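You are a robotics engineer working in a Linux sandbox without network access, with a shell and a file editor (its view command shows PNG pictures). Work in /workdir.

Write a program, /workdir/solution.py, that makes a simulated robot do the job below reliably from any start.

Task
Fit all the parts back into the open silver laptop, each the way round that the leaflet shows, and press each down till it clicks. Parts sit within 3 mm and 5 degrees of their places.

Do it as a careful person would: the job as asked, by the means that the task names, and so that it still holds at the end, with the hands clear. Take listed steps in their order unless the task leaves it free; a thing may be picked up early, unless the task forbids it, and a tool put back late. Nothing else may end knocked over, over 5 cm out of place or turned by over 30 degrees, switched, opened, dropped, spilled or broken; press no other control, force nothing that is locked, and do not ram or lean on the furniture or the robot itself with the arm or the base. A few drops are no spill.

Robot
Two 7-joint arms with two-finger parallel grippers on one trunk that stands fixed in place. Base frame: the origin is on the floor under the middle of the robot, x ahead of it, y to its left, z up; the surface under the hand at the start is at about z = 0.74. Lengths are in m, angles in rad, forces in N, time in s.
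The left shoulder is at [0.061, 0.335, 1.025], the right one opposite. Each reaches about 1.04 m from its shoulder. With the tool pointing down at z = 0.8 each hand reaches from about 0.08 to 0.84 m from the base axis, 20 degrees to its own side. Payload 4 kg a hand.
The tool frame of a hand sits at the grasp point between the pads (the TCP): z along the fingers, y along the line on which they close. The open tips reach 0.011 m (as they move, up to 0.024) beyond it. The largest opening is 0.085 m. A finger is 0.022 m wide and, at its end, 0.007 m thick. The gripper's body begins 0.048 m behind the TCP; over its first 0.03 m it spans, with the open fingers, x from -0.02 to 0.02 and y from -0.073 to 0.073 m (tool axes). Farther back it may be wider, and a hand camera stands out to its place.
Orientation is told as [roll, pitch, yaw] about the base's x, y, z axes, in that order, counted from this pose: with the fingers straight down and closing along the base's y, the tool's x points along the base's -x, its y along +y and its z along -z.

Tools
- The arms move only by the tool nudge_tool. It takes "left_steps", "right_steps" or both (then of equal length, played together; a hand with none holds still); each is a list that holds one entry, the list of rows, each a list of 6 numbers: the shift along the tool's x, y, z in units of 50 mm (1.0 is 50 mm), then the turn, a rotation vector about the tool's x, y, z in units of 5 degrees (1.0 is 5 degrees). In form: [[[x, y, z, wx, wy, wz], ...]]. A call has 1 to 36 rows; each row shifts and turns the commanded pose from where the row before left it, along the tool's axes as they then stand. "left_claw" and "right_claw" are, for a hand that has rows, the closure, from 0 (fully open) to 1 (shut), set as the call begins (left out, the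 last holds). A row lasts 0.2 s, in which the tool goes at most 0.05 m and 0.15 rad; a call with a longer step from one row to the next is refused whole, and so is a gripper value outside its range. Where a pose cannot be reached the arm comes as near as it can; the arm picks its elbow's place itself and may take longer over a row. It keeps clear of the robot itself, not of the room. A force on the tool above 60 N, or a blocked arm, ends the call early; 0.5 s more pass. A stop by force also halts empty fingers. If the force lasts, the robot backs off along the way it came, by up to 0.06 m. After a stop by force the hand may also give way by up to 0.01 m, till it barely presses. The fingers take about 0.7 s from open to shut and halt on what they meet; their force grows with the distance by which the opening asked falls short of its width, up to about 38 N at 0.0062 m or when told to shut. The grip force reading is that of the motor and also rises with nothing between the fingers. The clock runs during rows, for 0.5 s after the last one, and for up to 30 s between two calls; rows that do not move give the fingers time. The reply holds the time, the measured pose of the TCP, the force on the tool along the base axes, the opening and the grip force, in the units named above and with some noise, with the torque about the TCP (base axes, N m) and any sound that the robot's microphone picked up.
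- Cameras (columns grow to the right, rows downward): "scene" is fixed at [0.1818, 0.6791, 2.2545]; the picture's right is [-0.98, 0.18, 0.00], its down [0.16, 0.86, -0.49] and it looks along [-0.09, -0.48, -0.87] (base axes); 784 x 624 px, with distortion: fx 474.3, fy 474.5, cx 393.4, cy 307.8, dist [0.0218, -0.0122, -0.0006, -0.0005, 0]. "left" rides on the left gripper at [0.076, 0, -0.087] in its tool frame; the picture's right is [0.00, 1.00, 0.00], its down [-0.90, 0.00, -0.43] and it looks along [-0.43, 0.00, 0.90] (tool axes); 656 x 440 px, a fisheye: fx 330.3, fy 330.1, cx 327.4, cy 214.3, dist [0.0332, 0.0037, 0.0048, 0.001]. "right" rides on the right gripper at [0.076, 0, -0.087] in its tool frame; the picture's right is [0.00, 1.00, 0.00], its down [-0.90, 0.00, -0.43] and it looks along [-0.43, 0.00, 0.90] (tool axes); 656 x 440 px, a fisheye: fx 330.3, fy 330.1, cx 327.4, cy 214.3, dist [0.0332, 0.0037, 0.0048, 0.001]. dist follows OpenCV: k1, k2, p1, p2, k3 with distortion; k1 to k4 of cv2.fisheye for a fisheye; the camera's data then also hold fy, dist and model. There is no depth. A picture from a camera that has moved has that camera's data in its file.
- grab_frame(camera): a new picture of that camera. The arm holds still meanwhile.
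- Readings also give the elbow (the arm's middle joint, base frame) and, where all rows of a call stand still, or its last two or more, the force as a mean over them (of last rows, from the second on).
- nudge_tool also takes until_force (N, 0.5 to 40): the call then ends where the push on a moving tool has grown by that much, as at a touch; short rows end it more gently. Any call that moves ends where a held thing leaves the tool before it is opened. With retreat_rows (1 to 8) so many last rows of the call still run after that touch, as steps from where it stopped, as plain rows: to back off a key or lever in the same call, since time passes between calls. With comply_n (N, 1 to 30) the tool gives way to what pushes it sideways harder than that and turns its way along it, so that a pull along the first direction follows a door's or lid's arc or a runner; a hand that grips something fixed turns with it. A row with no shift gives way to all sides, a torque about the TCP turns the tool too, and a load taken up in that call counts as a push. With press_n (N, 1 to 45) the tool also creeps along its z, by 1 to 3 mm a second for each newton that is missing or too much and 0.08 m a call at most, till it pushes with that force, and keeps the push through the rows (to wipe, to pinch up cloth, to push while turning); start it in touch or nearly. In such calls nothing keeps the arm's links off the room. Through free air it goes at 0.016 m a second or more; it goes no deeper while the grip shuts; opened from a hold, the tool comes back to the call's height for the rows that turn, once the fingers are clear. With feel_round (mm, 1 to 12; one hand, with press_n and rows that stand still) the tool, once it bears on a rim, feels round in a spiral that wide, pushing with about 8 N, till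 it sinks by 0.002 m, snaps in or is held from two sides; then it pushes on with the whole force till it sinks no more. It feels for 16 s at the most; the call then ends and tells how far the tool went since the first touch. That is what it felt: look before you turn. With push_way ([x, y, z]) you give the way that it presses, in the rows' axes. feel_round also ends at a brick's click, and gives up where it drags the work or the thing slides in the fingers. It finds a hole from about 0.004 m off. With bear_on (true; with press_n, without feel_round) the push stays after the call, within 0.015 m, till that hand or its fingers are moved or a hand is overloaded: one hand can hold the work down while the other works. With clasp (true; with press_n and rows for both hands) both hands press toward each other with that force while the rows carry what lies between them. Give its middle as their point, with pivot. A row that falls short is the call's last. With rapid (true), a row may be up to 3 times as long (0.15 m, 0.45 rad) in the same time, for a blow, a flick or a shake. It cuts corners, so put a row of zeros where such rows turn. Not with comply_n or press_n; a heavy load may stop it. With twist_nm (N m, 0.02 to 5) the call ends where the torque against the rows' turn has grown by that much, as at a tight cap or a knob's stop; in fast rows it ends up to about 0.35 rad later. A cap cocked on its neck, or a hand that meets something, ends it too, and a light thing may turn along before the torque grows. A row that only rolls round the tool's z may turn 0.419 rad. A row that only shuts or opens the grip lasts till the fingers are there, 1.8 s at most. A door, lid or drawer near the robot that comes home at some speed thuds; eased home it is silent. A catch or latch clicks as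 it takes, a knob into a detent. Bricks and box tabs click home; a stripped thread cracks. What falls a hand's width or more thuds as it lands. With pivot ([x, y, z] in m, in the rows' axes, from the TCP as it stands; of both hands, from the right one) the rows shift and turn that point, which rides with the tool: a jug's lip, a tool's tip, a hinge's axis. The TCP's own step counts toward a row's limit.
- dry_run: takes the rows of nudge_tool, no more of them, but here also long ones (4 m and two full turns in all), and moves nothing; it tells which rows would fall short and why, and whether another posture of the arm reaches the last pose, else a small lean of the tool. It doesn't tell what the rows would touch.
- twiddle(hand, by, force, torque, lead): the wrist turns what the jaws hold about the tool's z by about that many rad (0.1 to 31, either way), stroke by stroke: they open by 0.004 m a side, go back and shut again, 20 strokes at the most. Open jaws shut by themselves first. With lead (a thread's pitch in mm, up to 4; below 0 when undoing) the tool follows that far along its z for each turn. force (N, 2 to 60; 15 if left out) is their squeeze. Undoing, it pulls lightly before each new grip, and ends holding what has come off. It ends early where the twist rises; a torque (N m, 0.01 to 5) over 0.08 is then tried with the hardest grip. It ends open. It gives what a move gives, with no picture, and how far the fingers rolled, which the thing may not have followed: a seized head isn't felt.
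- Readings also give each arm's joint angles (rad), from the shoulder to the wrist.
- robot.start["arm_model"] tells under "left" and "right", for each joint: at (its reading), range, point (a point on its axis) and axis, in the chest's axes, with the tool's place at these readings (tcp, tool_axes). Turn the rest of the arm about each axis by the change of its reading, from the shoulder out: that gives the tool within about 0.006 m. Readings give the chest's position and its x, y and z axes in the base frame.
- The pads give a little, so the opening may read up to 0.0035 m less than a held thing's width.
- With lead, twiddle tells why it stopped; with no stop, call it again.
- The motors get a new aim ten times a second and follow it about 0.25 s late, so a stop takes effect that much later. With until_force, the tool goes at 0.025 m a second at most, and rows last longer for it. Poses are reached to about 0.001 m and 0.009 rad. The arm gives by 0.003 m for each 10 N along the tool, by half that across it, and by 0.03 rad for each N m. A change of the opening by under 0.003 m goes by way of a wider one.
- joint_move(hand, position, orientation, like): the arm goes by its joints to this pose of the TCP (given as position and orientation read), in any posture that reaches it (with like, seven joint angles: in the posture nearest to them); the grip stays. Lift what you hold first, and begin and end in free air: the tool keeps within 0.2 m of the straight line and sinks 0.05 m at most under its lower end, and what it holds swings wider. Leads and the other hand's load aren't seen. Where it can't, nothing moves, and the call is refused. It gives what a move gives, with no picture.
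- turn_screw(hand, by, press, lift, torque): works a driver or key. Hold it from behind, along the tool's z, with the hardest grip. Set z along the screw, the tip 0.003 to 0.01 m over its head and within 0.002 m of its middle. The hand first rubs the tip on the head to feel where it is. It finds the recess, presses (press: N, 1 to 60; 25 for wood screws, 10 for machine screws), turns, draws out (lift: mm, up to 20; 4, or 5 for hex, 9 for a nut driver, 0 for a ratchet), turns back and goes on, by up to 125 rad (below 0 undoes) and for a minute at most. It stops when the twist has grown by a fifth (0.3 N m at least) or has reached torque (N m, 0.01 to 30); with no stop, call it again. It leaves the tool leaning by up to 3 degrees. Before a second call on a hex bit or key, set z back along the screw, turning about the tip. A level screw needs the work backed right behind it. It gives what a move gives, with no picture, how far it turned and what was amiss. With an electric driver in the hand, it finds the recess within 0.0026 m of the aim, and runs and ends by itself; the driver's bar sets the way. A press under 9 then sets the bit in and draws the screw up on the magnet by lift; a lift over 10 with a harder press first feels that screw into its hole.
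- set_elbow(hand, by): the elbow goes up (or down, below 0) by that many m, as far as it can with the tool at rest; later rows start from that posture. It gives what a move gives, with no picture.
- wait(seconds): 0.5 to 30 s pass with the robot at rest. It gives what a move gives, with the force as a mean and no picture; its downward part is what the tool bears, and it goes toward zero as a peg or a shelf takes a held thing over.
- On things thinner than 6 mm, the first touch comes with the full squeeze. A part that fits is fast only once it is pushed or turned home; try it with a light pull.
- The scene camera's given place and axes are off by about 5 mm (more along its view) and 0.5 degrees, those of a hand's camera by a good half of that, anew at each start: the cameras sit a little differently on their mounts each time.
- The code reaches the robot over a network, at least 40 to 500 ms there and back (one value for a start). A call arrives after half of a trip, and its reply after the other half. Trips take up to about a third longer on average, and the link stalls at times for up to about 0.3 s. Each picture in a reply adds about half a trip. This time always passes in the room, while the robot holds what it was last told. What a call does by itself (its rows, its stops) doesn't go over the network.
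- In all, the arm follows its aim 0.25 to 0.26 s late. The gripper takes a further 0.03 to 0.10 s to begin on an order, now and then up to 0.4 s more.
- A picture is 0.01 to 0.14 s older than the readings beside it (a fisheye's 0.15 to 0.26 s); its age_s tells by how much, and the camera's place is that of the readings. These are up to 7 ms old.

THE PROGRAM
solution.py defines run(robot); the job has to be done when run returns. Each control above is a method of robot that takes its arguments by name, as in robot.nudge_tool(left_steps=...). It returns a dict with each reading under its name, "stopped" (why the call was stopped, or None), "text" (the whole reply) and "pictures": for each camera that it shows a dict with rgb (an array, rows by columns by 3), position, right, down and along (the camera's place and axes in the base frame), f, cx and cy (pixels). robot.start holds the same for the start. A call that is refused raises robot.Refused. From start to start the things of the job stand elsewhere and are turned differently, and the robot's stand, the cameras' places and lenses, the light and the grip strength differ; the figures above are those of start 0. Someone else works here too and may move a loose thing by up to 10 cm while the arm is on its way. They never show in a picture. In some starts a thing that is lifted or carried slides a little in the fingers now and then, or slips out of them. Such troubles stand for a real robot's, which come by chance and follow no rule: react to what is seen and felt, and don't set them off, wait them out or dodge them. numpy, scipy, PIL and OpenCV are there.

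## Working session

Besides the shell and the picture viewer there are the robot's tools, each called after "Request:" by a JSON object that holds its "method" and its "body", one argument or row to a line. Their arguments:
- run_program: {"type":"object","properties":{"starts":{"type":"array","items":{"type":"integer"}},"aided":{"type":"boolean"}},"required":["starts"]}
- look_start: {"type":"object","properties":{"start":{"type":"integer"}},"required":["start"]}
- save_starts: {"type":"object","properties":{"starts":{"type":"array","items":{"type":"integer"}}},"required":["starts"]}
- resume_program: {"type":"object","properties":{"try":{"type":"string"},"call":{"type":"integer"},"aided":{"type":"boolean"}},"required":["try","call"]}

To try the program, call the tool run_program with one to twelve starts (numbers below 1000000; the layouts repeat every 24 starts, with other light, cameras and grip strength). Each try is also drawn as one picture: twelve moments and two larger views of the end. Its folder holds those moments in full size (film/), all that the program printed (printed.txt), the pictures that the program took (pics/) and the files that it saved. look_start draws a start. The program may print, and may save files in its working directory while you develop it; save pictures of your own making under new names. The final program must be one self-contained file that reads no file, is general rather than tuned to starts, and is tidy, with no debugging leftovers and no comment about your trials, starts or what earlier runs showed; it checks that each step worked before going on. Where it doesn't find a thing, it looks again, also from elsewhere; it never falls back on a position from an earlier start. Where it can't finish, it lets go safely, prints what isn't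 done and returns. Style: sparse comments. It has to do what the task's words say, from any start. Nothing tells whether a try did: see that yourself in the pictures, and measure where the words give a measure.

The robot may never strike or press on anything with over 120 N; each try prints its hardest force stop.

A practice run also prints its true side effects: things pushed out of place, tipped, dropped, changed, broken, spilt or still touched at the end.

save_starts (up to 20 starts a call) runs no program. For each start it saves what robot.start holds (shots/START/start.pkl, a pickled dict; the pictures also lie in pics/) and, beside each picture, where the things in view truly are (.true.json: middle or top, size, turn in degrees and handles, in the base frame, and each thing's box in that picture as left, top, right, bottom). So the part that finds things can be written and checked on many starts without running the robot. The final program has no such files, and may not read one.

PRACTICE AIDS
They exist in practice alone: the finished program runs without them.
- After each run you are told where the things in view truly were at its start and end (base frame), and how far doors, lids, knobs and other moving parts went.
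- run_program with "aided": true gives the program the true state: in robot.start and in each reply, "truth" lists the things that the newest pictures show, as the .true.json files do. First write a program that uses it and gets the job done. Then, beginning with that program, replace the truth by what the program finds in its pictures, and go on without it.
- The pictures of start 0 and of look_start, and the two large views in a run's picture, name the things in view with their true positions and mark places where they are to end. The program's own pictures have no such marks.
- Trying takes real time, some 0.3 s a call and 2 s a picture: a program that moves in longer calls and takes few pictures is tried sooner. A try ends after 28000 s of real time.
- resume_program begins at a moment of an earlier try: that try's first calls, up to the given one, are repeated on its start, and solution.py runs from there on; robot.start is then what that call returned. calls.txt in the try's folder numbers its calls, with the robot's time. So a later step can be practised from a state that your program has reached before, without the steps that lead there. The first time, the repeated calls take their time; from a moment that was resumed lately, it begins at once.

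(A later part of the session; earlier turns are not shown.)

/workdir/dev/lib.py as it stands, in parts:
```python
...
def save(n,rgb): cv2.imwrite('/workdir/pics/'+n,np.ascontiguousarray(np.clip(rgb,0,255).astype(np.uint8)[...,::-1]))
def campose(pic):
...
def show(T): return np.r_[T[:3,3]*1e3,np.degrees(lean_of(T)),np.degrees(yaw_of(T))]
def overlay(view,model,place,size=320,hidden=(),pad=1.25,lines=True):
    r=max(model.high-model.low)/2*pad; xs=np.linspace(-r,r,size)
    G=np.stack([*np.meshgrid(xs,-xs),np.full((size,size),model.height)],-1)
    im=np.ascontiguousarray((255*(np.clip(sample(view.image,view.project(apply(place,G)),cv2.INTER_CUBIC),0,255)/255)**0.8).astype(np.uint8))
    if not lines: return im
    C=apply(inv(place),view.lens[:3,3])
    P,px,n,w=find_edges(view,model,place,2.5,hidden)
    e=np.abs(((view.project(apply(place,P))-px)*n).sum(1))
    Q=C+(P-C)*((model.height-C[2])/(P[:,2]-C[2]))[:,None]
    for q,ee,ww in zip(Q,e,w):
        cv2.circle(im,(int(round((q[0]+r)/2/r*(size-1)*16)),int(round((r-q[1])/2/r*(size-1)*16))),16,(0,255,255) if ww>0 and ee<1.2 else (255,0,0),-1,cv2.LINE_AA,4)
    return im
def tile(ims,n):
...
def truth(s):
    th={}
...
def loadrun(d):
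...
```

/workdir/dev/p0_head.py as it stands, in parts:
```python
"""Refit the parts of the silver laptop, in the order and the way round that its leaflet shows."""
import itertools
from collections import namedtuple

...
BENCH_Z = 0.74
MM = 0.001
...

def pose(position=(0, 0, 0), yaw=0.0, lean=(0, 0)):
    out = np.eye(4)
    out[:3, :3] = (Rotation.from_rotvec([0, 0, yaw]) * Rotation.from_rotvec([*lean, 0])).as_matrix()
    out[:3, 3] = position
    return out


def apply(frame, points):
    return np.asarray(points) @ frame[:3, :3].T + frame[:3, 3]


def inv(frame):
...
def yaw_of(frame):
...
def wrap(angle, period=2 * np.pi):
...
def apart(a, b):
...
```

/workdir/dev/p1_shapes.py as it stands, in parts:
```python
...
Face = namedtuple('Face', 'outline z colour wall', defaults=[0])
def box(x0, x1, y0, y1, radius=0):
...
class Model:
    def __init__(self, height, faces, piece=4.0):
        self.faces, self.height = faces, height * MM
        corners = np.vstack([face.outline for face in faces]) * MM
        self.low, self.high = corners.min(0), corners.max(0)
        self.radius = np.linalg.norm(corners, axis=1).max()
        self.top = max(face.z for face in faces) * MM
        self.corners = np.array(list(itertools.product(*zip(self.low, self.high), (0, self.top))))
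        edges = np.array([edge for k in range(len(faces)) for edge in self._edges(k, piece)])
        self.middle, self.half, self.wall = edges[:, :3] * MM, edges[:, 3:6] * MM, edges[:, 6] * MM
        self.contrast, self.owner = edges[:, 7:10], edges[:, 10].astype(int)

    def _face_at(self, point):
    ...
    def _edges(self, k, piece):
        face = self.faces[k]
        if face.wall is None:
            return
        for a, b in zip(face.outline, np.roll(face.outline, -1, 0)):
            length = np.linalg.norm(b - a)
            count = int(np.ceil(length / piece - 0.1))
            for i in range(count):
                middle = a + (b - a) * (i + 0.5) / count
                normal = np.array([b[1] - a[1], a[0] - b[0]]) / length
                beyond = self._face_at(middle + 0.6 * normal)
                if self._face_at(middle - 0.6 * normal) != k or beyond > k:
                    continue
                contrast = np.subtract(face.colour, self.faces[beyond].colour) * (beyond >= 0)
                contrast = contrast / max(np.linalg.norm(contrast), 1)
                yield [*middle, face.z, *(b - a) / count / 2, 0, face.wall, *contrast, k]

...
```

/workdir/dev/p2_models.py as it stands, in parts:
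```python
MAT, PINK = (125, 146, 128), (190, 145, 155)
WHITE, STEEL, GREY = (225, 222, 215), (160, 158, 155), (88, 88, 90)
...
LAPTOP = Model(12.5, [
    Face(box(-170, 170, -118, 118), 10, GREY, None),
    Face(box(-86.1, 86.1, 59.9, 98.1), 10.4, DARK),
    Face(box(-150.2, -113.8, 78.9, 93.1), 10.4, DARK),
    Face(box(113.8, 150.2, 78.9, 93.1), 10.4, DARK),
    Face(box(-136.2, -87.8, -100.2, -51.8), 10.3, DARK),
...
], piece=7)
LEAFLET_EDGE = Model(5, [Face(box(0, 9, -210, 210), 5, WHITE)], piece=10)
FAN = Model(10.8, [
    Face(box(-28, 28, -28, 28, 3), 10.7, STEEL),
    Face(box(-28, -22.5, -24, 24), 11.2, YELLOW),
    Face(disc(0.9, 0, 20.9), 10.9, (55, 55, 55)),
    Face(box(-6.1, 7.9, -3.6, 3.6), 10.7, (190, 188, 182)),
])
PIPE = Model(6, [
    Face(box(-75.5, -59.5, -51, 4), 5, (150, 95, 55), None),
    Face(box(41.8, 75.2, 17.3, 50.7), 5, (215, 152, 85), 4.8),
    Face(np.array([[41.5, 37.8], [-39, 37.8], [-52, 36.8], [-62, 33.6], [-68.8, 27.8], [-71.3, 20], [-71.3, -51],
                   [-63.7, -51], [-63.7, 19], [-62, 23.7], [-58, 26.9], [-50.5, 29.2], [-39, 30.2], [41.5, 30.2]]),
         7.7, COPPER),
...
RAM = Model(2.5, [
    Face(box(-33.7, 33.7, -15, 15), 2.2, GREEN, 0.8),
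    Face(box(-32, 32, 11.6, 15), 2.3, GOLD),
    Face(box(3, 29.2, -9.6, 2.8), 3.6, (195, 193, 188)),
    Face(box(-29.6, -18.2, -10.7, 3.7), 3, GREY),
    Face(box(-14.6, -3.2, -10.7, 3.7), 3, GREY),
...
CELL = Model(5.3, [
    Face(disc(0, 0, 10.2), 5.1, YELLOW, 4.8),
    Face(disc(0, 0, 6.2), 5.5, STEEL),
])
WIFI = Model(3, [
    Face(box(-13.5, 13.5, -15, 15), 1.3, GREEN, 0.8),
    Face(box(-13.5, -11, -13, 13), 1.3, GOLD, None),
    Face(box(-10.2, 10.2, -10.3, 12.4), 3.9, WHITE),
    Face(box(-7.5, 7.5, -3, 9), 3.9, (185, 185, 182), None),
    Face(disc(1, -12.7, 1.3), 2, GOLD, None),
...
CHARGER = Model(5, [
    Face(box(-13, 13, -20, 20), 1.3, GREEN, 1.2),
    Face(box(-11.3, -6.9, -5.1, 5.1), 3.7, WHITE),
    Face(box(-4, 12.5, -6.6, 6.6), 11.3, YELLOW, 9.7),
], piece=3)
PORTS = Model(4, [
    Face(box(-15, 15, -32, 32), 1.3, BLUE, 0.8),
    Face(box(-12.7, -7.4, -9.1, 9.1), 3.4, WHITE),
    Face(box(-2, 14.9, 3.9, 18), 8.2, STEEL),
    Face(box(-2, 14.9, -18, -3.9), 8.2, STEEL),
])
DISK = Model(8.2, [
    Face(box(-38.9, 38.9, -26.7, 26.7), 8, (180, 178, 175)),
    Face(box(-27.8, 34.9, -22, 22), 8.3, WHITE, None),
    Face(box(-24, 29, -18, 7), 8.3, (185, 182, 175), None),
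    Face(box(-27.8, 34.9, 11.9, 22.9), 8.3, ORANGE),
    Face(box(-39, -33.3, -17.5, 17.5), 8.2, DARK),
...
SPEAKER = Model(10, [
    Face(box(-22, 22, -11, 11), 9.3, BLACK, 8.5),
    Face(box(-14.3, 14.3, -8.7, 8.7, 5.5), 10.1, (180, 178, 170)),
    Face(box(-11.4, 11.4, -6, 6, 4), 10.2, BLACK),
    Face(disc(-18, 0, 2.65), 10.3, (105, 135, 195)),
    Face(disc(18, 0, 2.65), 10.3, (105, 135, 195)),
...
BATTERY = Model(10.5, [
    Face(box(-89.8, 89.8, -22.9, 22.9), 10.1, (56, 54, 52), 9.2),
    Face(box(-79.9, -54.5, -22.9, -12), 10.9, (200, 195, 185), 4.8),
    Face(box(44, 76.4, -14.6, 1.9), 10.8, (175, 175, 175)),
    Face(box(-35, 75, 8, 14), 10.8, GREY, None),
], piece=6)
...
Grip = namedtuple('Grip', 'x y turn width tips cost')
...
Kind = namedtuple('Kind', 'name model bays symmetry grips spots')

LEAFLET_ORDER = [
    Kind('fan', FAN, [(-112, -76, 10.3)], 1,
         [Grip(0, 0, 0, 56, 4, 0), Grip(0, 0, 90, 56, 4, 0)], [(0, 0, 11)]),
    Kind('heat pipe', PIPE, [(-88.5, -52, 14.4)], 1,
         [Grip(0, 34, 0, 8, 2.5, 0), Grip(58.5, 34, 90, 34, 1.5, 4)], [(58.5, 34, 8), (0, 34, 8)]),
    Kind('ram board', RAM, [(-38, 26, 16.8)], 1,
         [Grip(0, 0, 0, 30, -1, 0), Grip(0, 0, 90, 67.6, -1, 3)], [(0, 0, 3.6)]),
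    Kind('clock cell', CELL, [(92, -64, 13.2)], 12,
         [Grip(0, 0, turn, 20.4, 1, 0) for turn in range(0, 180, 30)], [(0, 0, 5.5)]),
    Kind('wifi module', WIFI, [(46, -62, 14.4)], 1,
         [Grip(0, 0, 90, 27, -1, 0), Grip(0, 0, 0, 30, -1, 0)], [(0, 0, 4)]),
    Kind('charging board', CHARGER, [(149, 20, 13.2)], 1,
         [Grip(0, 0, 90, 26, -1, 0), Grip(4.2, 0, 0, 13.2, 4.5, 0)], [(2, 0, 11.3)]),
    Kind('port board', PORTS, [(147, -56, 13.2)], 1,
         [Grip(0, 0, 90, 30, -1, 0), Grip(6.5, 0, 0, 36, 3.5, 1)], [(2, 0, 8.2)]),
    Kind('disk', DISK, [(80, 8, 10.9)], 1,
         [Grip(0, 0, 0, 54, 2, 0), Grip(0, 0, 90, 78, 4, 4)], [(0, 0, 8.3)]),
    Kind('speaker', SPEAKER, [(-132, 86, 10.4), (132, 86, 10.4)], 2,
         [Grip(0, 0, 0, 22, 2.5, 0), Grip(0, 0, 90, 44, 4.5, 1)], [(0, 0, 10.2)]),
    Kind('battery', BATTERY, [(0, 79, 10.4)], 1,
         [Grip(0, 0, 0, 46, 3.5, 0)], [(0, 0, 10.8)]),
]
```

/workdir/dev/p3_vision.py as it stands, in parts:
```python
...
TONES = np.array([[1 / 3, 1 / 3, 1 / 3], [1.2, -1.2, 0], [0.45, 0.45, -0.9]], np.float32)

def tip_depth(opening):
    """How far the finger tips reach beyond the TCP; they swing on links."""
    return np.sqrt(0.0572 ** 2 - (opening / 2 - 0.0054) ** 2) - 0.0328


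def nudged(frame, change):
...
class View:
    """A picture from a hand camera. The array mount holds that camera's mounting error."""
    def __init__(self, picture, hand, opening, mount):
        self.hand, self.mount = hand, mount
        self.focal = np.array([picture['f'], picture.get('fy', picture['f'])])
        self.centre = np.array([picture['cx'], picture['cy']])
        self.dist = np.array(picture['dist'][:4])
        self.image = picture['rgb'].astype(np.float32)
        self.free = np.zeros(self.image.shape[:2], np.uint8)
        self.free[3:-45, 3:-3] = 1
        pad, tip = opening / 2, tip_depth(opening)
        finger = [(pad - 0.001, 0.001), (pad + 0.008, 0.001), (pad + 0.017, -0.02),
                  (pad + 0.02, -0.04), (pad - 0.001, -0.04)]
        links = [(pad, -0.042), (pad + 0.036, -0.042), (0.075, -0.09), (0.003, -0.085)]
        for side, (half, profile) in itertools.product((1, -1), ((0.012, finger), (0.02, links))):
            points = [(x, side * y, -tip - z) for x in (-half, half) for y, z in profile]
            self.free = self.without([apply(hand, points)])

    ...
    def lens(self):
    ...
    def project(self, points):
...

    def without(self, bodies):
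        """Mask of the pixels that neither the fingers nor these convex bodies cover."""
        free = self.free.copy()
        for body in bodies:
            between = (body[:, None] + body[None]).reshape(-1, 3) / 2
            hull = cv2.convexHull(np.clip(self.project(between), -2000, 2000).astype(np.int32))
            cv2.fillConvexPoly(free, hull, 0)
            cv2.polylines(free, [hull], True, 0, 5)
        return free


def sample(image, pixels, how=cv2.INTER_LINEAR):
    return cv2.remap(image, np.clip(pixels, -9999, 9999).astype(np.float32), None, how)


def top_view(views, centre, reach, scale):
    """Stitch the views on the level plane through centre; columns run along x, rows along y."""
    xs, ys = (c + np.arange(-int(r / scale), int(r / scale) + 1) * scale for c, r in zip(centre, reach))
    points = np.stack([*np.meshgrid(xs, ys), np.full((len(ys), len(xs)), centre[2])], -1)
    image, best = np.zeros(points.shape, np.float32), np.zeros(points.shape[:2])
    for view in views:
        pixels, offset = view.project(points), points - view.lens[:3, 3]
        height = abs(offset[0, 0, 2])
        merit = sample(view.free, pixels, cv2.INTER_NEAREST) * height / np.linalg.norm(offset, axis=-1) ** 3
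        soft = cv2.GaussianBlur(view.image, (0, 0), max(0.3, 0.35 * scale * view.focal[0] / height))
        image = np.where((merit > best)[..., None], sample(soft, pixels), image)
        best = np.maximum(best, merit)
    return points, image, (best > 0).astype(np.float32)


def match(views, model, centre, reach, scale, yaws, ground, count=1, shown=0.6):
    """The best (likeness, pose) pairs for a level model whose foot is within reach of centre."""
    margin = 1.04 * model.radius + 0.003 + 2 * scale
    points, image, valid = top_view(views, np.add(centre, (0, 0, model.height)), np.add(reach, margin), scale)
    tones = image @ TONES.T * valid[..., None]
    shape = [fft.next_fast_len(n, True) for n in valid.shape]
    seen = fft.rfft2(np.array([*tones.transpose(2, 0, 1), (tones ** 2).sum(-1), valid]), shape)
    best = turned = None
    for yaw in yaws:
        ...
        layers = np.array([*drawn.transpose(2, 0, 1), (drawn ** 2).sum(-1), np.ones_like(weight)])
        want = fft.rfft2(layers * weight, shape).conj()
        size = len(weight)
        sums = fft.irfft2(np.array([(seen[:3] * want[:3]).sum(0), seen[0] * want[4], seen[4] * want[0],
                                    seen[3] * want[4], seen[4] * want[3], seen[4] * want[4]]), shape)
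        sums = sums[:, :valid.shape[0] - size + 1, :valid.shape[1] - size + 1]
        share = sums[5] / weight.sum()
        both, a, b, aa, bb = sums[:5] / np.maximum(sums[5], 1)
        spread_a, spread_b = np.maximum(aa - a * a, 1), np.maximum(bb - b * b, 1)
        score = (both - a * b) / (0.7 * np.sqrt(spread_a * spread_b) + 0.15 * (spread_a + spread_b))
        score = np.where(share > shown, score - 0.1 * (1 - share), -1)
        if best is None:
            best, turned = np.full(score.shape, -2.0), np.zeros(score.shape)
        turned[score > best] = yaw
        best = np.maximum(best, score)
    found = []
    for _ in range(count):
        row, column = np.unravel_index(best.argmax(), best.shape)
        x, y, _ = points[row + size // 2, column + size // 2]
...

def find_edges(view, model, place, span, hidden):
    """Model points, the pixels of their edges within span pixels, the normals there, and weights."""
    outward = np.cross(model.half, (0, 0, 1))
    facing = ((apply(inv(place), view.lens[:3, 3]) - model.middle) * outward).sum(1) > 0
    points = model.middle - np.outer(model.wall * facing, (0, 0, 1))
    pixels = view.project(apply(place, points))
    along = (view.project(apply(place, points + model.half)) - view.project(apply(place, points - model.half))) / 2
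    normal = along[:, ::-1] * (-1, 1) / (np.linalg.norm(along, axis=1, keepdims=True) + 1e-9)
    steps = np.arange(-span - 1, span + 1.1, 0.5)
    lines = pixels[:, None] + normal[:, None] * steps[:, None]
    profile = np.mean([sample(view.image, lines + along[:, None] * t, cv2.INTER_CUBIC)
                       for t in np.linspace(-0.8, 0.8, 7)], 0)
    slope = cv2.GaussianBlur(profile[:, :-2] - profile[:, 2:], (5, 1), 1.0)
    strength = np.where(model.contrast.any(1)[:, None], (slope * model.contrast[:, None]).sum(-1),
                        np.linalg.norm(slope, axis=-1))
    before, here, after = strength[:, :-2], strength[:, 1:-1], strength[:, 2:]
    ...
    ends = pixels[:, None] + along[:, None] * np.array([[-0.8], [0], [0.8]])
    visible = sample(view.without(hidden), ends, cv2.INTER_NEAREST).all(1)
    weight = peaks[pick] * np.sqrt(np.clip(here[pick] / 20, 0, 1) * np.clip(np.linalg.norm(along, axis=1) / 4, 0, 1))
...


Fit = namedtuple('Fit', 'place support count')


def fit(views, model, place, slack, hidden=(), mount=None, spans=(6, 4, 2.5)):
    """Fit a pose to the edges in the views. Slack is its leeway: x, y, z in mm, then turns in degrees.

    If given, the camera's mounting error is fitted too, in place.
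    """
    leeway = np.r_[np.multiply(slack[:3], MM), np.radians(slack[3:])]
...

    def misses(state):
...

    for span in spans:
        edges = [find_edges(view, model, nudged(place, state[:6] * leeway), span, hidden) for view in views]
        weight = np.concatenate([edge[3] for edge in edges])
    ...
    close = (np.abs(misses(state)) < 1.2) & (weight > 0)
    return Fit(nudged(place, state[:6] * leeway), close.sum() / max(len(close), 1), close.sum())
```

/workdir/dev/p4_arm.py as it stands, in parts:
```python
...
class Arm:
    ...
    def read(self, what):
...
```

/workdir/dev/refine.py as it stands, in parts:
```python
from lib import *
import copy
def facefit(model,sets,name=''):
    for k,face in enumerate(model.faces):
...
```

```bash
cd /workdir; cat >> dev/lib.py <<'E'
NAMES=['blower fan','copper heat pipe','laptop ram board','yellow clock cell','wifi module','charging board','blue port board','slim disk','laptop speaker','flat battery']
def startviews(s):
    st=pickle.load(open(f'/workdir/shots/{s}/start.pkl','rb')); V=[]
    for c in('left','right'):
        p=st['pictures'][c]; v=View(p,campose(p),st[c+'_opening'],np.zeros(6))
        _,im,ok=top_view([v],(0.55,0,BENCH_Z),(0.3,0.48),0.005); px=im[ok>0]
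        g=px[:,1]/(px[:,0]+px[:,2]+1); 
        v.raw=np.median(px[g>np.median(g)],0)
        v.image*=(np.array(MAT)/v.raw).astype(np.float32); V.append(v)
    return V
def tpose(t): return pose((*t['centre'][:2],t['foot_top_z'][0]),np.radians(t['yaw']))
E
cat > t.py <<'E'
exec(open('dev/lib.py').read())
import time
ims=[]
for s in range(24):
    V=startviews(s); T={t['name']:t for t in truth(s)}; t0=time.time()
    r=match(V,LAPTOP,(0.6,0,BENCH_Z),(0.3,0.35),0.004,np.radians(np.arange(0,360,4)),MAT,2)
    f=fit(V,LAPTOP,r[0][1],(5,5,.01,.01,.01,3))
    print(s,V[0].raw,V[1].raw,'%.2f %.2f'%(r[0][0],r[1][0]),show(inv(tpose(T['silver laptop']))@r[0][1])[[0,1,5]],show(inv(tpose(T['silver laptop']))@f.place)[[0,1,5]],'%.2f %.1fs'%(f.support,time.time()-t0))
    if s%4==2: ims.append(top_view(V,(0.63,0,BENCH_Z),(0.48,0.66),0.0025)[1].transpose(1,0,2)[::-1,::-1])
save('a.png',tile(ims,3))
E
python3 t.py
```

```text
0 [131.02 144.76 123.91] [113.8  125.2  105.65] 0.84 0.62 [ 4.  2. -2.] [ 3.16 -0.45 -1.03] 0.63 0.6s
1 [129.66 154.01 143.72] [125.84 151.41 144.32] 0.83 0.60 [ 0.95 -3.02 -1.  ] [ 1.07 -2.94  0.04] 0.58 0.5s
2 [135.24 151.33 131.74] [109.97 122.43 103.05] 0.81 0.55 [-1.91 -5.03  1.  ] [-1.32 -3.55 -0.08] 0.74 0.6s
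3 [144.07 150.15 124.15] [155.14 166.13 142.09] 0.86 0.64 [ 3.07 -3.95 -1.  ] [ 2.62 -1.88 -0.6 ] 0.87 0.6s
4 [126.64 145.33 129.97] [138.16 159.49 144.93] 0.86 0.65 [ 2.94 -1.16 -1.  ] [ 0.01 -2.7  -0.3 ] 0.76 0.5s
5 [160.91 171.39 148.75] [124.45 137.75 122.96] 0.85 0.65 [-0.14 -2.   -2.  ] [ 0.06 -1.52 -0.32] 0.73 0.6s
6 [153.67 173.02 156.96] [143.97 163.89 148.18] 0.87 0.64 [3.03 0.89 0.  ] [1.58 0.28 0.73] 0.59 0.5s
7 [115.25 129.8  109.93] [124.59 130.18 107.43] 0.80 0.54 [-1.96  0.42  0.  ] [-2.34  2.33  0.02] 0.90 0.5s
8 [139.24 148.71 126.01] [109.6  123.21 103.45] 0.83 0.63 [ 6.95 -3.12 -3.  ] [ 4.42 -2.58 -0.29] 0.74 0.4s
9 [147.15 155.79 133.9 ] [144.16 156.93 133.53] 0.83 0.60 [ 2.92 -0.67 -1.  ] [ 1.89  1.81 -0.19] 0.85 0.5s
10 [125.22 142.58 129.56] [159.76 170.51 152.39] 0.83 0.58 [-0.16  0.99  1.  ] [-1.66  3.12  0.53] 0.63 0.5s
11 [116.09 139.97 128.82] [115.53 127.48 108.25] 0.84 0.63 [ 7. -2. -2.] [ 3.7  -3.18  0.16] 0.65 0.5s
12 [119.59 134.1  113.55] [128.52 144.25 118.58] 0.75 0.53 [-0.64  2.14  2.  ] [ 0.73 -0.27 -0.06] 0.60 0.5s
13 [134.85 152.84 129.01] [116.46 127.74 104.7 ] 0.87 0.63 [-1.3  -1.82  1.  ] [-1.67 -3.5   0.5 ] 0.89 0.5s
14 [111.07 129.02 119.63] [112.86 127.98 119.1 ] 0.79 0.62 [0.03 2.   1.  ] [-1.1   0.2  -1.48] 0.39 0.6s
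15 [131.1 151.4 135.2] [125.51 141.39 125.11] 0.86 0.63 [ 2.27  3.85 -2.  ] [ 1.12  1.82 -0.98] 0.63 0.6s
16 [139.41 155.9  136.9 ] [106.9  123.09 109.8 ] 0.81 0.56 [-3.85  1.48  1.  ] [-5.13  1.6   0.17] 0.60 0.6s
17 [144.12 165.98 151.49] [136.67 161.08 145.74] 0.83 0.59 [ 1.26  0.64 -2.  ] [-0.36  0.36 -0.85] 0.77 0.6s
18 [148.67 165.99 148.67] [160.04 180.94 157.75] 0.86 0.62 [ 3.78  3.27 -0.  ] [ 3.53  2.14 -0.25] 0.56 0.5s
19 [122.52 138.85 118.86] [124.59 147.98 132.73] 0.84 0.59 [ 4.05 -0.79 -1.  ] [3.14 0.57 0.24] 0.79 0.5s
20 [129.37 147.45 129.28] [115.18 137.4  118.82] 0.81 0.64 [-0.37 -2.98 -1.  ] [ 0.38 -3.08  0.15] 0.78 0.6s
21 [124.31 143.79 133.58] [106.96 122.05 112.51] 0.80 0.60 [-0.02 -1.    1.  ] [-1.1  -2.64  0.03] 0.71 0.6s
22 [122.66 151.58 143.76] [143.04 170.87 164.95] 0.79 0.60 [4. 4. 0.] [ 6.7   5.62 -0.05] 0.58 0.6s
23 [128.01 143.34 121.53] [133.38 148.84 129.13] 0.80 0.56 [-1.27 -2.72 -1.  ] [-2.63 -1.33  0.03] 0.90 0.5s
```

View /workdir/pics/a.png

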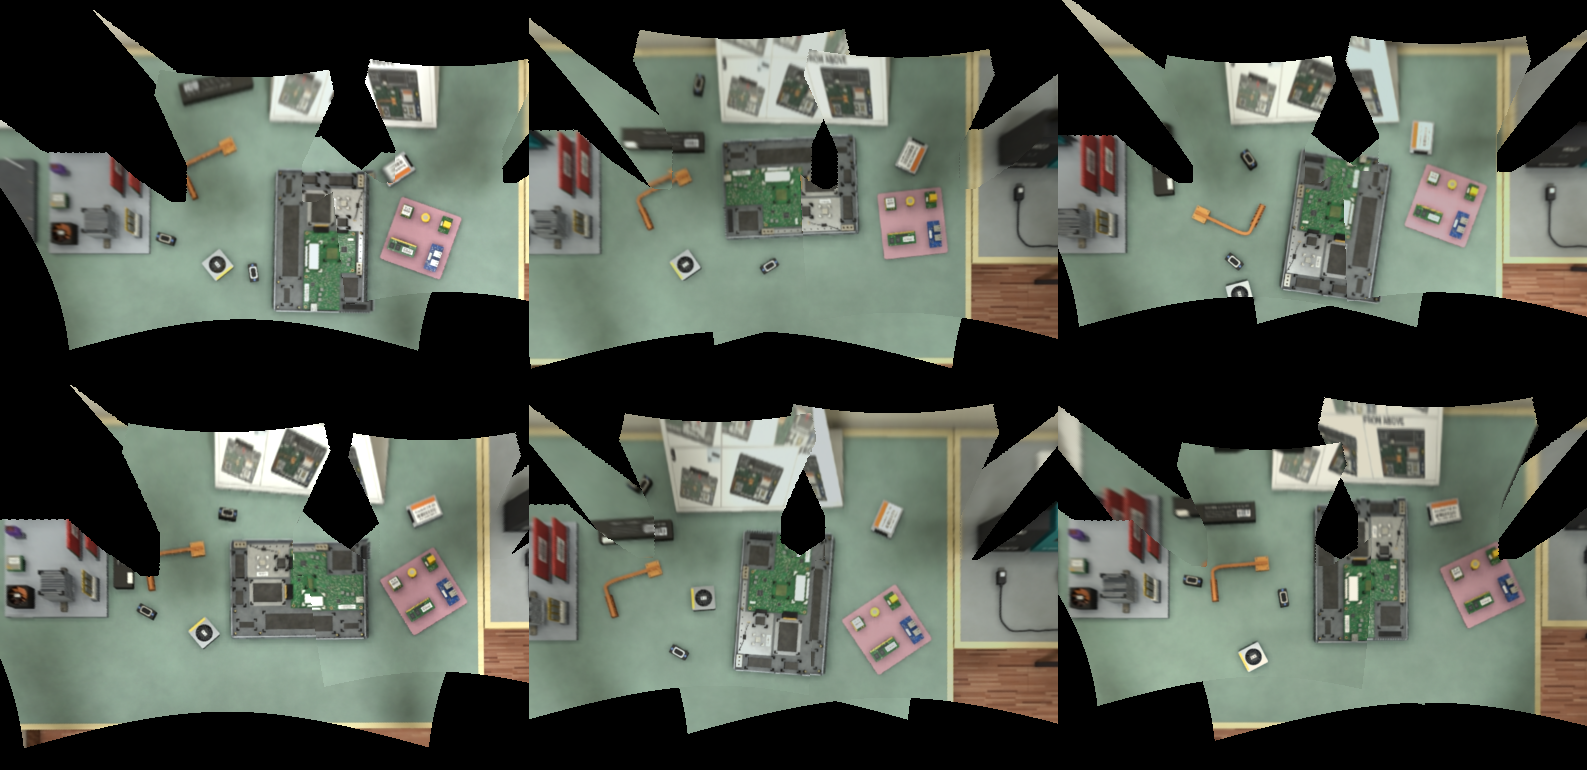

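```bash
cd /workdir; cat > t.py <<'E'
exec(open('dev/lib.py').read())
import time,collections
R=collections.defaultdict(list); tm=collections.Counter()
for s in range(0,24,2):
    V=startviews(s); th=truth(s)
    for k,n in zip(LEAFLET_ORDER,NAMES):
        ts=[t for t in th if t['name']==n]; z=ts[0]['foot_top_z'][0]; m=k.model; t0=time.time()
        scale=np.clip(m.radius/14,0.0015,0.004); N=int(min(2*np.pi*m.radius/scale/2.5,60)/k.symmetry)+1
        r=match(V,m,(0.6,0,z),(0.4,0.55),scale,np.arange(N)/N*2*np.pi/k.symmetry,MAT if z<.745 else PINK,4); tm[n]+=time.time()-t0
        false=max([sc for sc,p in r if min(apart(p,tpose(t)) for t in ts)>max(.02,m.radius)] or [0])
        for t in ts:
            g=[(sc,p) for sc,p in r if apart(p,tpose(t))<.015]
            R[n].append(('%.2f%s'%(g[0][0],'!' if abs(wrap(yaw_of(g[0][1])-np.radians(t['yaw']),2*np.pi/k.symmetry))>.3 else '') if g else '--')+'/%.2f'%false)
for n in R: print(n,'%.1fs'%(tm[n]/12),' '.join(R[n]).replace('0.','.'))
E
python3 t.py
```

```text
blower fan 0.4s .85/.53 .89/.52 .83/.53 .85/.63 .84/.59 .63/.52 .89/.54 .88/.50 .85/.57 .92/.62 .87/.54 .79/.54
copper heat pipe 0.3s .89/.68 .91/.00 .97/.70 .86/.70 .88/.61 .91/.71 .82/.71 .92/.68 .96/.66 .95/.70 .87/.70 .93/.67
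laptop ram board 0.4s .87/.54 .87/.56 .89/.55 .91/.51 .85/.56 .92/.52 .83/.55 .91/.53 .91/.54 .90/.54 .91/.57 .89/.54
yellow clock cell 0.2s .88/.78 .93/.79 .91/.79 .91/.80 .95/.80 .90/.79 .88/.79 .90/.79 .91/.78 .89/.79 .93/.80 .89/.79
wifi module 1.1s .73/.54 .86/.56 .82/.55 .87/.52 .90/.55 .82/.56 .72/.55 .81/.53 .77/.55 .87/.53 .86/.50 .80/.51
charging board 0.8s .65/.57 .89/.55 .80/.58 .82/.55 .88/.56 .83/.56 --/.57 .79/.57 .81/.60 .88/.54 .85/.58 .80/.56
blue port board 0.4s .65/.24 .72/.29 .83/.35 .86/.35 .84/.39 .89/.35 .56/.23 .84/.35 .78/.35 .87/.36 .90/.37 .77/.31
slim disk 0.2s .88/.69 .89/.66 .91/.71 .89/.70 .93/.64 .82/.70 .91/.67 .90/.68 .90/.70 .88/.71 .93/.69 .92/.67
laptop speaker 0.4s .76/.42 .79/.42 .79/.48 .74/.48 --/.48 .61/.48 .79/.45 .51/.45 .78/.46 .79/.46 .78/.49 .57/.49 .48/.42 .69/.42 .57/.46 .78/.46 .79/.50 .70/.50 .74/.43 .45/.43 .44/.44 .73/.44 .84/.46 .69/.46
flat battery 0.3s .59/.61 .67/.58 .75/.58 .62/.64 .68/.63 --/.59 .69/.55 --/.53 .74/.58 .64/.56 --/.64 .55/.63
```

```bash
cd /workdir/runs/006_start7 && grep -E "^#(17[3-7]|25[5-9]|261|29[6-9]|301) " log.txt | sed -E "s/j=\[[^]]*\]//; s/, 'stopped in row.*//; s/\{'until_force': ([0-9]+)\}/uf\1/" | cut -c1-170; cd /workdir; cat > t.py <<'E'
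exec(open('dev/lib.py').read())
V=loadrun(6)
ims=[cv2.resize(V[n].image[190:330,247:407],None,fx=3,fy=3,interpolation=cv2.INTER_CUBIC) for n in(260,264,268,176,304,350)]
save('a.png',255*(np.clip(tile(ims,3),0,255)/255)**.7)
E
python3 t.py
```

```text
#173 t=266.1 r n=1 d=[0.3, 1.1, 1.0] uf6 p=[470.3, -380.6, 776.3] o=[-0.002, -0.002, 1.967] F=[0.1, -0.3, 0.0] w=0.0421 g=0.1  
#174 t=267.7 r n=2 d=[0.0, 0.0, 0.0] {'claw': 0.706} p=[470.5, -381.2, 776.3] o=[-0.002, -0.002, 1.967] F=[-0.07, -0.06, 0.03] w=0.03 g=13.6  
#175 t=268.8 r n=1 d=[0.0, 0.0, 0.0]  p=[470.5, -381.2, 776.3] o=[-0.002, -0.002, 1.967] F=[-0.33, 0.21, -0.01] w=0.03 g=14.1  
#176 grab right
#177 t=271.0 r n=3 d=[-0.1, -0.1, -33.7]  p=[470.6, -381.0, 809.5] o=[-0.002, -0.002, 1.967] F=[0.0, -0.2, -0.4] w=0.03 g=13.7  
#255 t=385.3 r n=2 d=[0.0, 1.2, 17.6] {'claw': 0.541} p=[544.4, -331.7, 790.9] o=[0.0, 0.0, -2.747] F=[-0.1, 0.7, 0.2] w=0.0394 g=0.1  
#256 t=387.0 r n=4 d=[-0.9, -0.2, 13.1] uf5 p=[543.9, -332.4, 779.4] o=[0.0, 0.0, -2.747] F=[0.4, 0.8, -0.1] w=0.0394 g=0.1  
#257 t=388.2 r n=1 d=[-0.2, -0.6, 2.6] uf6 p=[543.6, -331.4, 776.7] o=[0.0, 0.0, -2.738] F=[-0.1, 1.0, -0.5] w=0.0394 g=0.1  
#258 t=389.7 r n=2 d=[0.0, 0.0, 0.0] {'claw': 0.741} p=[544.3, -330.9, 778.4] o=[0.002, 0.001, -2.738] F=[-0.6, 0.5, 2.4] w=0.0244 g=4.4  
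#259 t=390.9 r n=1 d=[0.0, 0.0, 0.0]  p=[544.4, -331.0, 778.4] o=[0.002, 0.001, -2.738] F=[-0.33, 0.23, 3.14] w=0.0244 g=4.9  
#261 t=393.1 r n=3 d=[0.0, 0.1, -31.6]  p=[543.5, -333.4, 808.7] o=[0.002, 0.001, -2.738] F=[-0.4, -1.0, -0.1] w=0.0244 g=4.7  
#296 t=446.1 r n=1 d=[-1.0, -0.8, -0.3] uf6 p=[581.0, -422.6, 776.9] o=[0.007, -0.005, -2.74] F=[-0.5, 0.3, 0.6] w=0.0376 g=0.1  
#297 t=447.2 r n=1 d=[-0.0, -0.0, 0.0] uf6 p=[580.3, -422.8, 777.1] o=[-0.002, -0.002, -2.749] F=[-0.5, 0.4, 0.2] w=0.0376 g=0.1  
#298 t=448.7 r n=2 d=[0.0, 0.0, 0.0] {'claw': 0.753} p=[580.6, -422.8, 778.6] o=[-0.002, -0.002, -2.749] F=[-0.16, -0.32, 1.72] w=0.0234 g=7.3  
#299 t=449.8 r n=1 d=[0.0, 0.0, 0.0]  p=[580.6, -422.7, 778.6] o=[-0.002, -0.002, -2.749] F=[0.04, -0.5, 2.48] w=0.0234 g=6.3  
#301 t=452.0 r n=3 d=[-0.1, -0.1, -31.4]  p=[582.5, -422.9, 809.1] o=[-0.002, -0.002, -2.749] F=[1.0, 0.0, 0.8] w=0.0234 g=7.1  
```

View /workdir/pics/a.png

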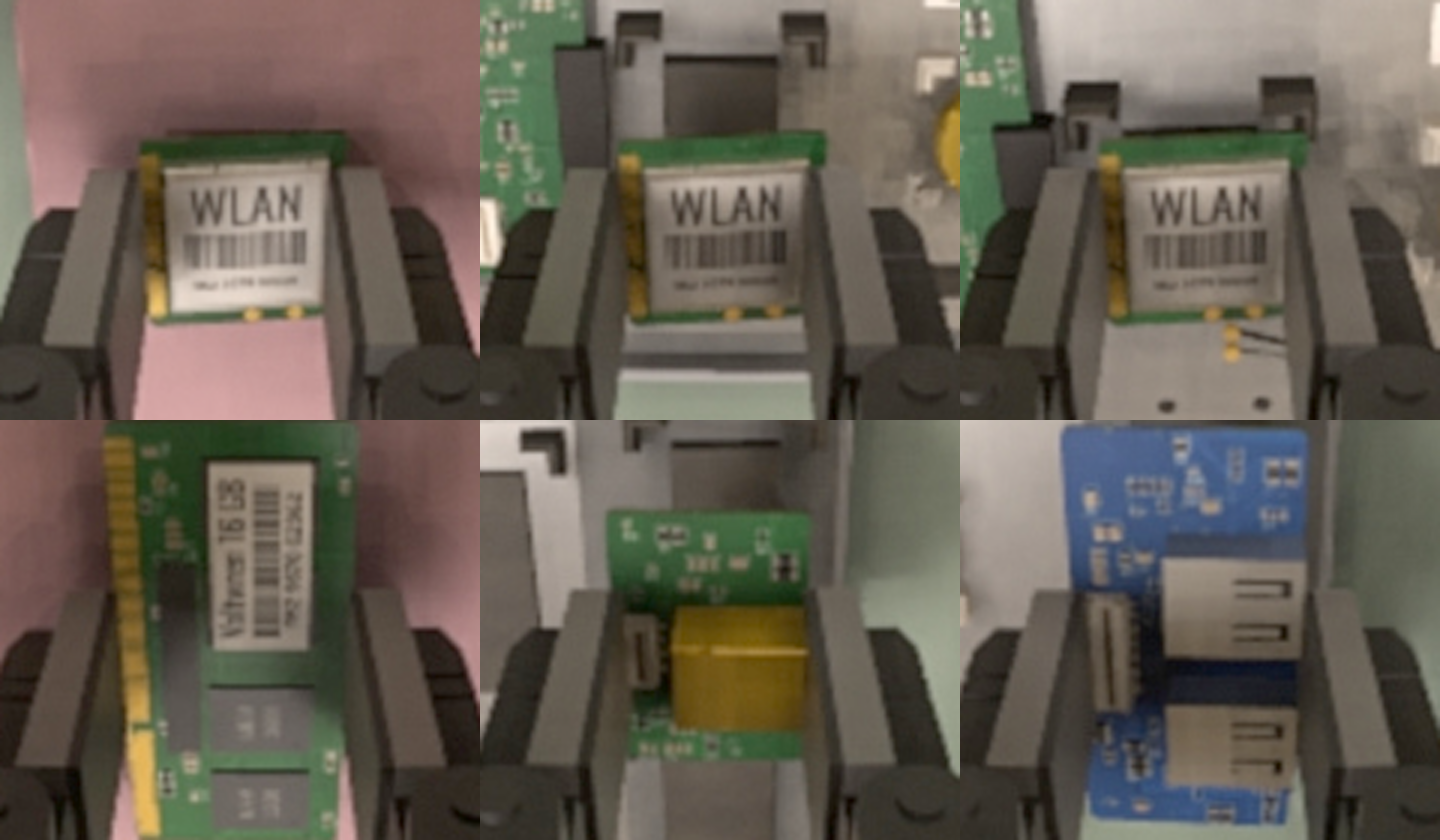

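```bash
cd /workdir; python3 - <<'E'
import re
def sub(f,a,b):
    s=open(f).read(); assert s.count(a)==1,(f,a,s.count(a)); open(f,'w').write(s.replace(a,b))
open('dev/ed.py','w').write('''def sub(f,a,b):
    import glob
    f=glob.glob('/workdir/dev/'+f+'*.py')[0]
    s=open(f).read(); assert s.count(a)==1,(f,a,s.count(a)); open(f,'w').write(s.replace(a,b))
def cut(f,a,b,new):
    import glob
    f=glob.glob('/workdir/dev/'+f+'*.py')[0]
    s=open(f).read(); assert s.count(a)==1,(f,a,s.count(a)); i=s.index(a); j=s.index(b,i+1) if b else len(s); open(f,'w').write(s[:i]+new+s[j:])
''')
exec(open('dev/ed.py').read())
cut('p0','def pose(','def apply','''def pose(position=(0, 0, 0), yaw=0.0, lean=(0, 0)):
    c, s = np.cos(yaw), np.sin(yaw)
    out = np.eye(4)
    out[:3, :3] = np.array([[c, -s, 0], [s, c, 0], [0, 0, 1]]) @ cv2.Rodrigues(np.array([*lean, 0.0]))[0]
    out[:3, 3] = position
    return out


''')
sub('p0','from collections import namedtuple','from collections import Counter, namedtuple')
sub('p1','''        self.contrast, self.owner = edges[:, 7:10], edges[:, 10].astype(int)
''','''        self.contrast = edges[:, 7:]
        grid = itertools.product(*np.linspace(self.low, self.high, 32)[1:-1].T / MM)
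        covered = [(point, faces[k]) for point in grid if (k := self._face_at(point)) >= 0]
        self.dots = np.array([(*point, face.z) for point, face in covered]) * MM
        self.colours = np.array([face.colour for _, face in covered], np.float32)
''')
sub('p1','*contrast, k]','*contrast]')
cut('p2','LEAFLET_EDGE','FAN =','''LEAFLET_EDGE = Model(5, [
    Face(box(-14, 20, -226, 226), 0, MAT, None),
    Face(box(0, 20, -210, 210), 5, WHITE),
], piece=20)
''')
cut('p2',"LEAFLET_ORDER = [",None,'''LEAFLET_ORDER = [
    Kind('fan', FAN, [(-112, -76, 10.7)], 1,
         [Grip(0, 0, 0, 56, 4, 0), Grip(0, 0, 90, 56, 4, 0)], [(0, 0, 11)]),
    Kind('heat pipe', PIPE, [(-88.5, -52, 14.6)], 1,
         [Grip(0, 34, 0, 8, 2.5, 0), Grip(58.5, 34, 90, 34, 1.5, 6)], [(58.5, 34, 8), (0, 34, 8)]),
    Kind('ram board', RAM, [(-38, 26, 16.8)], 1,
         [Grip(0, 0, 0, 30, -2, 0), Grip(0, 0, 90, 67.6, -2, 4)], [(0, 0, 3.6)]),
    Kind('clock cell', CELL, [(92, -64, 12.8)], 12,
         [Grip(0, 0, turn, 20.4, 1, 0) for turn in (0, 90)], [(0, 0, 5.5)]),
    Kind('wifi module', WIFI, [(46, -62, 14.6)], 1,
         [Grip(0, 0, 90, 27, -2.5, 0), Grip(0, 0, 0, 30, -2.5, 0)], [(0, 0, 4)]),
    Kind('charging board', CHARGER, [(149, 20, 13.6)], 1,
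         [Grip(4.2, 0, 0, 13.2, 5, 0), Grip(4.2, 0, 90, 16.5, 5, 1)], [(2, 0, 11.3)]),
    Kind('port board', PORTS, [(147, -56, 13.6)], 1,
         [Grip(6.5, 0, 0, 36, 3, 0), Grip(6.5, 0, 90, 17, 4.4, 1.5)], [(2, 0, 8.2)]),
    Kind('disk', DISK, [(80, 8, 11.5)], 1,
         [Grip(0, 0, 0, 54, 2.5, 0), Grip(0, 0, 90, 78, 3.5, 3)], [(0, 0, 8.3)]),
    Kind('speaker', SPEAKER, [(-132, 86, 10.6), (132, 86, 10.6)], 2,
         [Grip(0, 0, 0, 22, 2.5, 0), Grip(0, 0, 90, 44, 4, 1)], [(0, 0, 10.2)]),
    Kind('battery', BATTERY, [(0, 79, 10.6)], 1,
         [Grip(0, 0, 0, 46, 3.5, 0)], [(0, 0, 10.8)]),
]
''')
cut('p3',"Fit = namedtuple","def fit(",'')
sub('p3','''    If given, the camera's mounting error is fitted too, in place.
''','''    Gives the pose and the share of its edges that were seen. A given mounting error is fitted in place.
''')
sub('p3',"    return Fit(nudged(place, state[:6] * leeway), close.sum() / max(len(close), 1), close.sum())\n",'''    return nudged(place, state[:6] * leeway), close.sum() / max(len(close), 1)


Sighting = namedtuple('Sighting', 'merit place')
NOTHING = Sighting(0, None)


def best_of(sightings):
    return max(sightings, key=lambda sighting: sighting.merit, default=NOTHING)


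def colours_seen(view, model, place):
    pixels = view.project(apply(place, model.dots))[None]
    return sample(view.image, pixels)[0], sample(view.free, pixels, cv2.INTER_NEAREST)[0] > 0


def sight(view, model, guess, slack, spans=(6, 4, 2.5)):
    """Fit a pose and rate it from 0 to 1 by its edges and its colours."""
    if colours_seen(view, model, guess)[1].mean() < 0.25:
        return NOTHING
    place, support = fit([view], model, guess, slack, spans=spans)
    colours, shown = colours_seen(view, model, place)
    if shown.mean() < 0.25:
        return NOTHING
    a, b = (c[shown] @ TONES.T - (c[shown].mean(), 0, 0) for c in (colours, model.colours))
    return Sighting((support + likeness((a * b).sum(), (a * a).sum(), (b * b).sum())) / 2, place)


def recognise(views, kind, centre, reach, levels, count=1, allowed=lambda place: True):
    """The best sighting of a part within reach of centre; levels are (height, colour of the ground)."""
    def clearest(place):
        return max(views, key=lambda view: colours_seen(view, model, place)[1].mean() ** 2
                   / np.linalg.norm(view.lens[:3, 3] - place[:3, 3]))

    model, best = kind.model, NOTHING
    scale = np.clip(model.radius / 16, 0.0012, 0.004)
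    turns = int(min(2.5 * model.radius / scale, 60) / kind.symmetry) + 1
    yaws = np.arange(turns) / turns * 2 * np.pi / kind.symmetry
    for height, ground in levels:
        slack = LYING if ground else ANYHOW
        for _, guess in match(views, model, (*centre[:2], BENCH_Z + height), reach, scale, yaws, ground, count):
            found = sight(clearest(guess), model, guess, slack) if allowed(guess) else NOTHING
            if found.merit > max(best.merit - 0.1, 0.3):
                ways = (1, 2, 3) if np.ptp(model.high - model.low) < 0.005 else (2,)
                turned = [found.place @ pose(yaw=k * np.pi / 2) for k in ways if kind.symmetry == 1]
                best = best_of([best, found, *(sight(clearest(guess), model, other, slack) for other in turned)])
    return best
''')
sub('p3','''        spread_a, spread_b = np.maximum(aa - a * a, 1), np.maximum(bb - b * b, 1)
        score = (both - a * b) / (0.7 * np.sqrt(spread_a * spread_b) + 0.15 * (spread_a + spread_b))
''','''        score = likeness(both - a * b, np.maximum(aa - a * a, 1), np.maximum(bb - b * b, 1))
''')
sub('p3','def match(','''def likeness(both, spread_a, spread_b):
    """A correlation that also asks for similar contrast."""
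    return both / (0.7 * np.sqrt(spread_a * spread_b) + 0.15 * (spread_a + spread_b))


def match(''')
sub('p3',"\n\n\ndef tip_depth","""
# Leeway of a fitted pose: x, y, z in mm, then turns about them in degrees.
LYING, ANYHOW = (5, 5, 0.01, 0.01, 0.01, 5), (5, 5, 5, 4, 4, 5)


def tip_depth""")
sub('p3',"Slack is its leeway: x, y, z in mm, then turns in degrees.","")
sub('p3',"edges in the views. \n","edges in the views, within the leeway slack.\n")
# hiding is done by deriving a view
cut('p3',"    def without(","def sample",'''    def without(self, bodies):
        """The same view with these convex bodies masked out."""
        view = copy.copy(self)
        view.free = self.free.copy()
        for body in bodies:
            filled = (body[:, None] + body[None]).reshape(-1, 3) / 2
            hull = cv2.convexHull(np.clip(self.project(filled), -2000, 2000).astype(np.int32))
            cv2.fillConvexPoly(view.free, hull, 0)
            cv2.polylines(view.free, [hull], True, 0, 5)
        return view


''')
sub('p3',"self.without([apply(hand, points)])","self.without([apply(hand, points)]).free")
sub('p3',"place, span, hidden):","place, span):"); sub('p3',"view.without(hidden)","view.free"); sub('p3',"slack, hidden=(), mount","slack, mount"); sub('p3',"span, hidden) for","span) for")
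sub('p0',"import itertools","import copy\nimport itertools")
sub('lib',"2.5,hidden)","2.5)")
E
cat > t.py <<'E'
exec(open('dev/lib.py').read())
import time
V=loadrun(6); SV=startviews(7)
for v in V.values(): v.image*=(np.array(MAT)/SV[v.arm=='right'].raw).astype(np.float32)
LV=[(0,MAT),(0.014,PINK),(0.014,None)]
for k,ns in {0:(16,26,43,56),1:(59,74,85),8:(113,123,138),2:(168,180,190),3:(207,224,238),4:(254,264,274),5:(290,304,321),6:(337,350,360),7:(376,386,396)}.items():
    kind=LEAFLET_ORDER[k]
    for j,n in enumerate(ns):
        v=V[n]; t=min([t for t in v.truth if t['name']==NAMES[k]],key=lambda t:apart(tpose(t),v.hand)); P=tpose(t); t0=time.time()
        r=recognise([v],kind,P[:3,3],(.03,.03),[(P[2,3]-BENCH_Z,None)] if j==1 else LV); dt=time.time()-t0
        wrong=[sight(v,kind.model,r.place@pose(yaw=a*np.pi/2),ANYHOW).merit for a in(1,2,3)]
        fl=recognise([v],kind,P[:3,3],(.15,.15),LV,3,lambda p:apart(p,P)>kind.model.radius+.01) if j!=1 else NOTHING
        print(kind.name[:6],n,'%.2f'%r.merit,show(inv(P)@r.place).round(1),np.array(wrong),'false %.2f'%fl.merit,'%.1fs'%dt)
for s in range(24):
    SV=startviews(s); T={t['name']:t for t in truth(s)}
    (sc,p),=match(SV,LEAFLET_EDGE,(0.78,0,BENCH_Z),(0.2,0.35),0.004,np.radians(np.arange(-30,31,1.5)),None,shown=0.4)
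    print(s,'%.2f'%sc,show(p)[[0,1,5]].round(),(T['leaflet']['centre'][:2],T['leaflet']['yaw']) if 'leaflet' in T else '',end='; ')
E
python3 t.py
```

```text
fan 16 0.92 [-0.  -0.4  0.   0.  -0.   0. ] [0.53 0.55 0.52] false 0.41 0.2s
fan 26 0.88 [ 0.2 -0.5  0.7  0.1  0.1  0.2] [0.53 0.54 0.53] false 0.00 0.1s
fan 43 0.86 [ 0.  -0.2  0.5  0.3 -0.1  0.5] [0.51 0.55 0.53] false 0.44 0.4s
fan 56 0.88 [ 0.5 -0.3  0.6  0.4 -0.2  0.5] [0.51 0.59 0.54] false 0.42 0.4s
heat p 59 0.98 [ 0.2 -0.4 -0.   0.  -0.   0.3] [-0.02  0.22 -0.05] false 0.51 0.2s
heat p 74 0.48 [ 21.5 -16.3   0.4  -0.9   0.8  19.9] [0.   0.18 0.25] false 0.00 0.1s
heat p 85 0.62 [ 12.6  -2.2 -15.   -0.   -0.    7.4] [0.28 0.32 0.32] false 0.60 0.2s
speake 113 0.94 [ 0.8  0.4  1.3 -0.3 -0.8  0.2] [0.14 0.93 0.14] false 0.00 0.1s
speake 123 0.89 [-0.7 -0.4 -0.2 -0.1  0.7 -0.5] [0.16 0.89 0.16] false 0.00 0.0s
speake 138 0.92 [ 0.8  0.1  0.6  0.2 -0.4  0.3] [0.1  0.92 0.1 ] false 0.00 0.1s
ram bo 168 0.91 [-0.3 -0.6 -0.2  0.   0.1  0.7] [0.06 0.24 0.05] false 0.38 0.2s
ram bo 180 0.71 [-0.5  0.   0.3 -0.8  0.5 -0.2] [0.14 0.29 0.25] false 0.00 0.1s
ram bo 190 0.45 [ 19.6  11.9 -18.    0.    0.  173.4] [0.17 0.06 0.19] false 0.44 0.2s
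clock  207 0.89 [-0.5 -0.5  0.   0.   0.  83. ] [0.89 0.89 0.89] false 0.62 0.1s
clock  224 0.67 [ 0.   0.2  0.3 -0.3  0.8  3. ] [0.67 0.67 0.67] false 0.00 0.0s
clock  238 0.79 [-0.3 -0.4  0.2 -0.2  0.1 -0. ] [0.79 0.79 0.79] false 0.51 0.1s
wifi m 254 0.80 [0.  0.8 0.5 1.1 0.9 0.7] [0.6  0.62 0.37] false 0.58 0.3s
wifi m 264 0.70 [0.1 1.1 2.5 0.  3.7 1.1] [0.5  0.61 0.62] false 0.00 0.1s
wifi m 274 0.86 [ 0.8 -0.9 -2.   0.  -0.   1.5] [0.6  0.76 0.6 ] false 0.56 0.4s
chargi 290 0.85 [ 0.5 -0.7 -0.8  0.2  0.5  0.8] [0.41 0.58 0.36] false 0.53 0.2s
chargi 304 0.63 [   8.6   -0.1   -1.6    0.5    1.1 -165.7] [0.43 0.5  0.39] false 0.00 0.1s
chargi 321 0.96 [0.8 0.5 0.  0.  0.  0.1] [0.44 0.67 0.42] false 0.55 0.2s
port b 337 0.80 [-0.1  0.9  0.8  0.3 -0.3  0.8] [0.19 0.54 0.09] false 0.00 0.2s
port b 350 0.57 [-2.   1.9  2.6  0.3  5.9 -9.9] [0.19 0.36 0.23] false 0.00 0.1s
port b 360 0.89 [ 0.4 -0.6  0.   0.  -0.  -0.1] [0.29 0.54 0.21] false 0.00 0.2s
disk 376 0.90 [-0.1  0.1 -0.  -0.   0.   0.3] [0.19 0.23 0.23] false 0.33 0.1s
disk 386 0.82 [-1.4 -0.3  0.3 -0.1 -1.6  0.1] [0.28 0.27 0.41] false 0.00 0.1s
disk 396 0.66 [ 1.1 -2.1  3.4 -0.8  3.4  3.5] [0.11 0.23 0.32] false 0.00 0.2s
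0 0.84 [876. -32.  -3.] ; 1 0.78 [772. -72.   4.] ; 2 0.82 [ 792. -220.   -3.] ; 3 0.77 [776.  32.   2.] ; 4 0.80 [792.  56.  -2.] ; 5 0.82 [788.   0.   2.] ; 6 0.90 [796. -28.  -2.] ; 7 0.70 [ 688. -160.    0.] ([0.789, -0.163], -91.0); 8 0.84 [760. -76.  -3.] ; 9 0.88 [780. -48.   0.] ; 10 0.86 [800.  20.   0.] ; 11 0.80 [776. -36.  -2.] ; 12 0.84 [844.  -8.   4.] ; 13 0.84 [792.  48.   2.] ([0.891, 0.05], -89.0); 14 0.87 [832. -84.  -6.] ; 15 0.76 [796. -80.   0.] ([0.891, -0.08], -90.0); 16 0.85 [ 764. -144.    4.] ([0.867, -0.134], -86.0); 17 0.88 [824.  60.   2.] ; 18 0.80 [792.  84.   2.] ([0.892, 0.084], -89.0); 19 0.81 [756. -32.  -4.] ([0.858, -0.038], -94.0); 20 0.85 [712. -12.   0.] ([0.814, -0.012], -90.0); 21 0.83 [776. -28.   4.] ; 22 0.72 [852. -84.   3.] ; 23 0.85 [840.  76.  -2.] ; 
```

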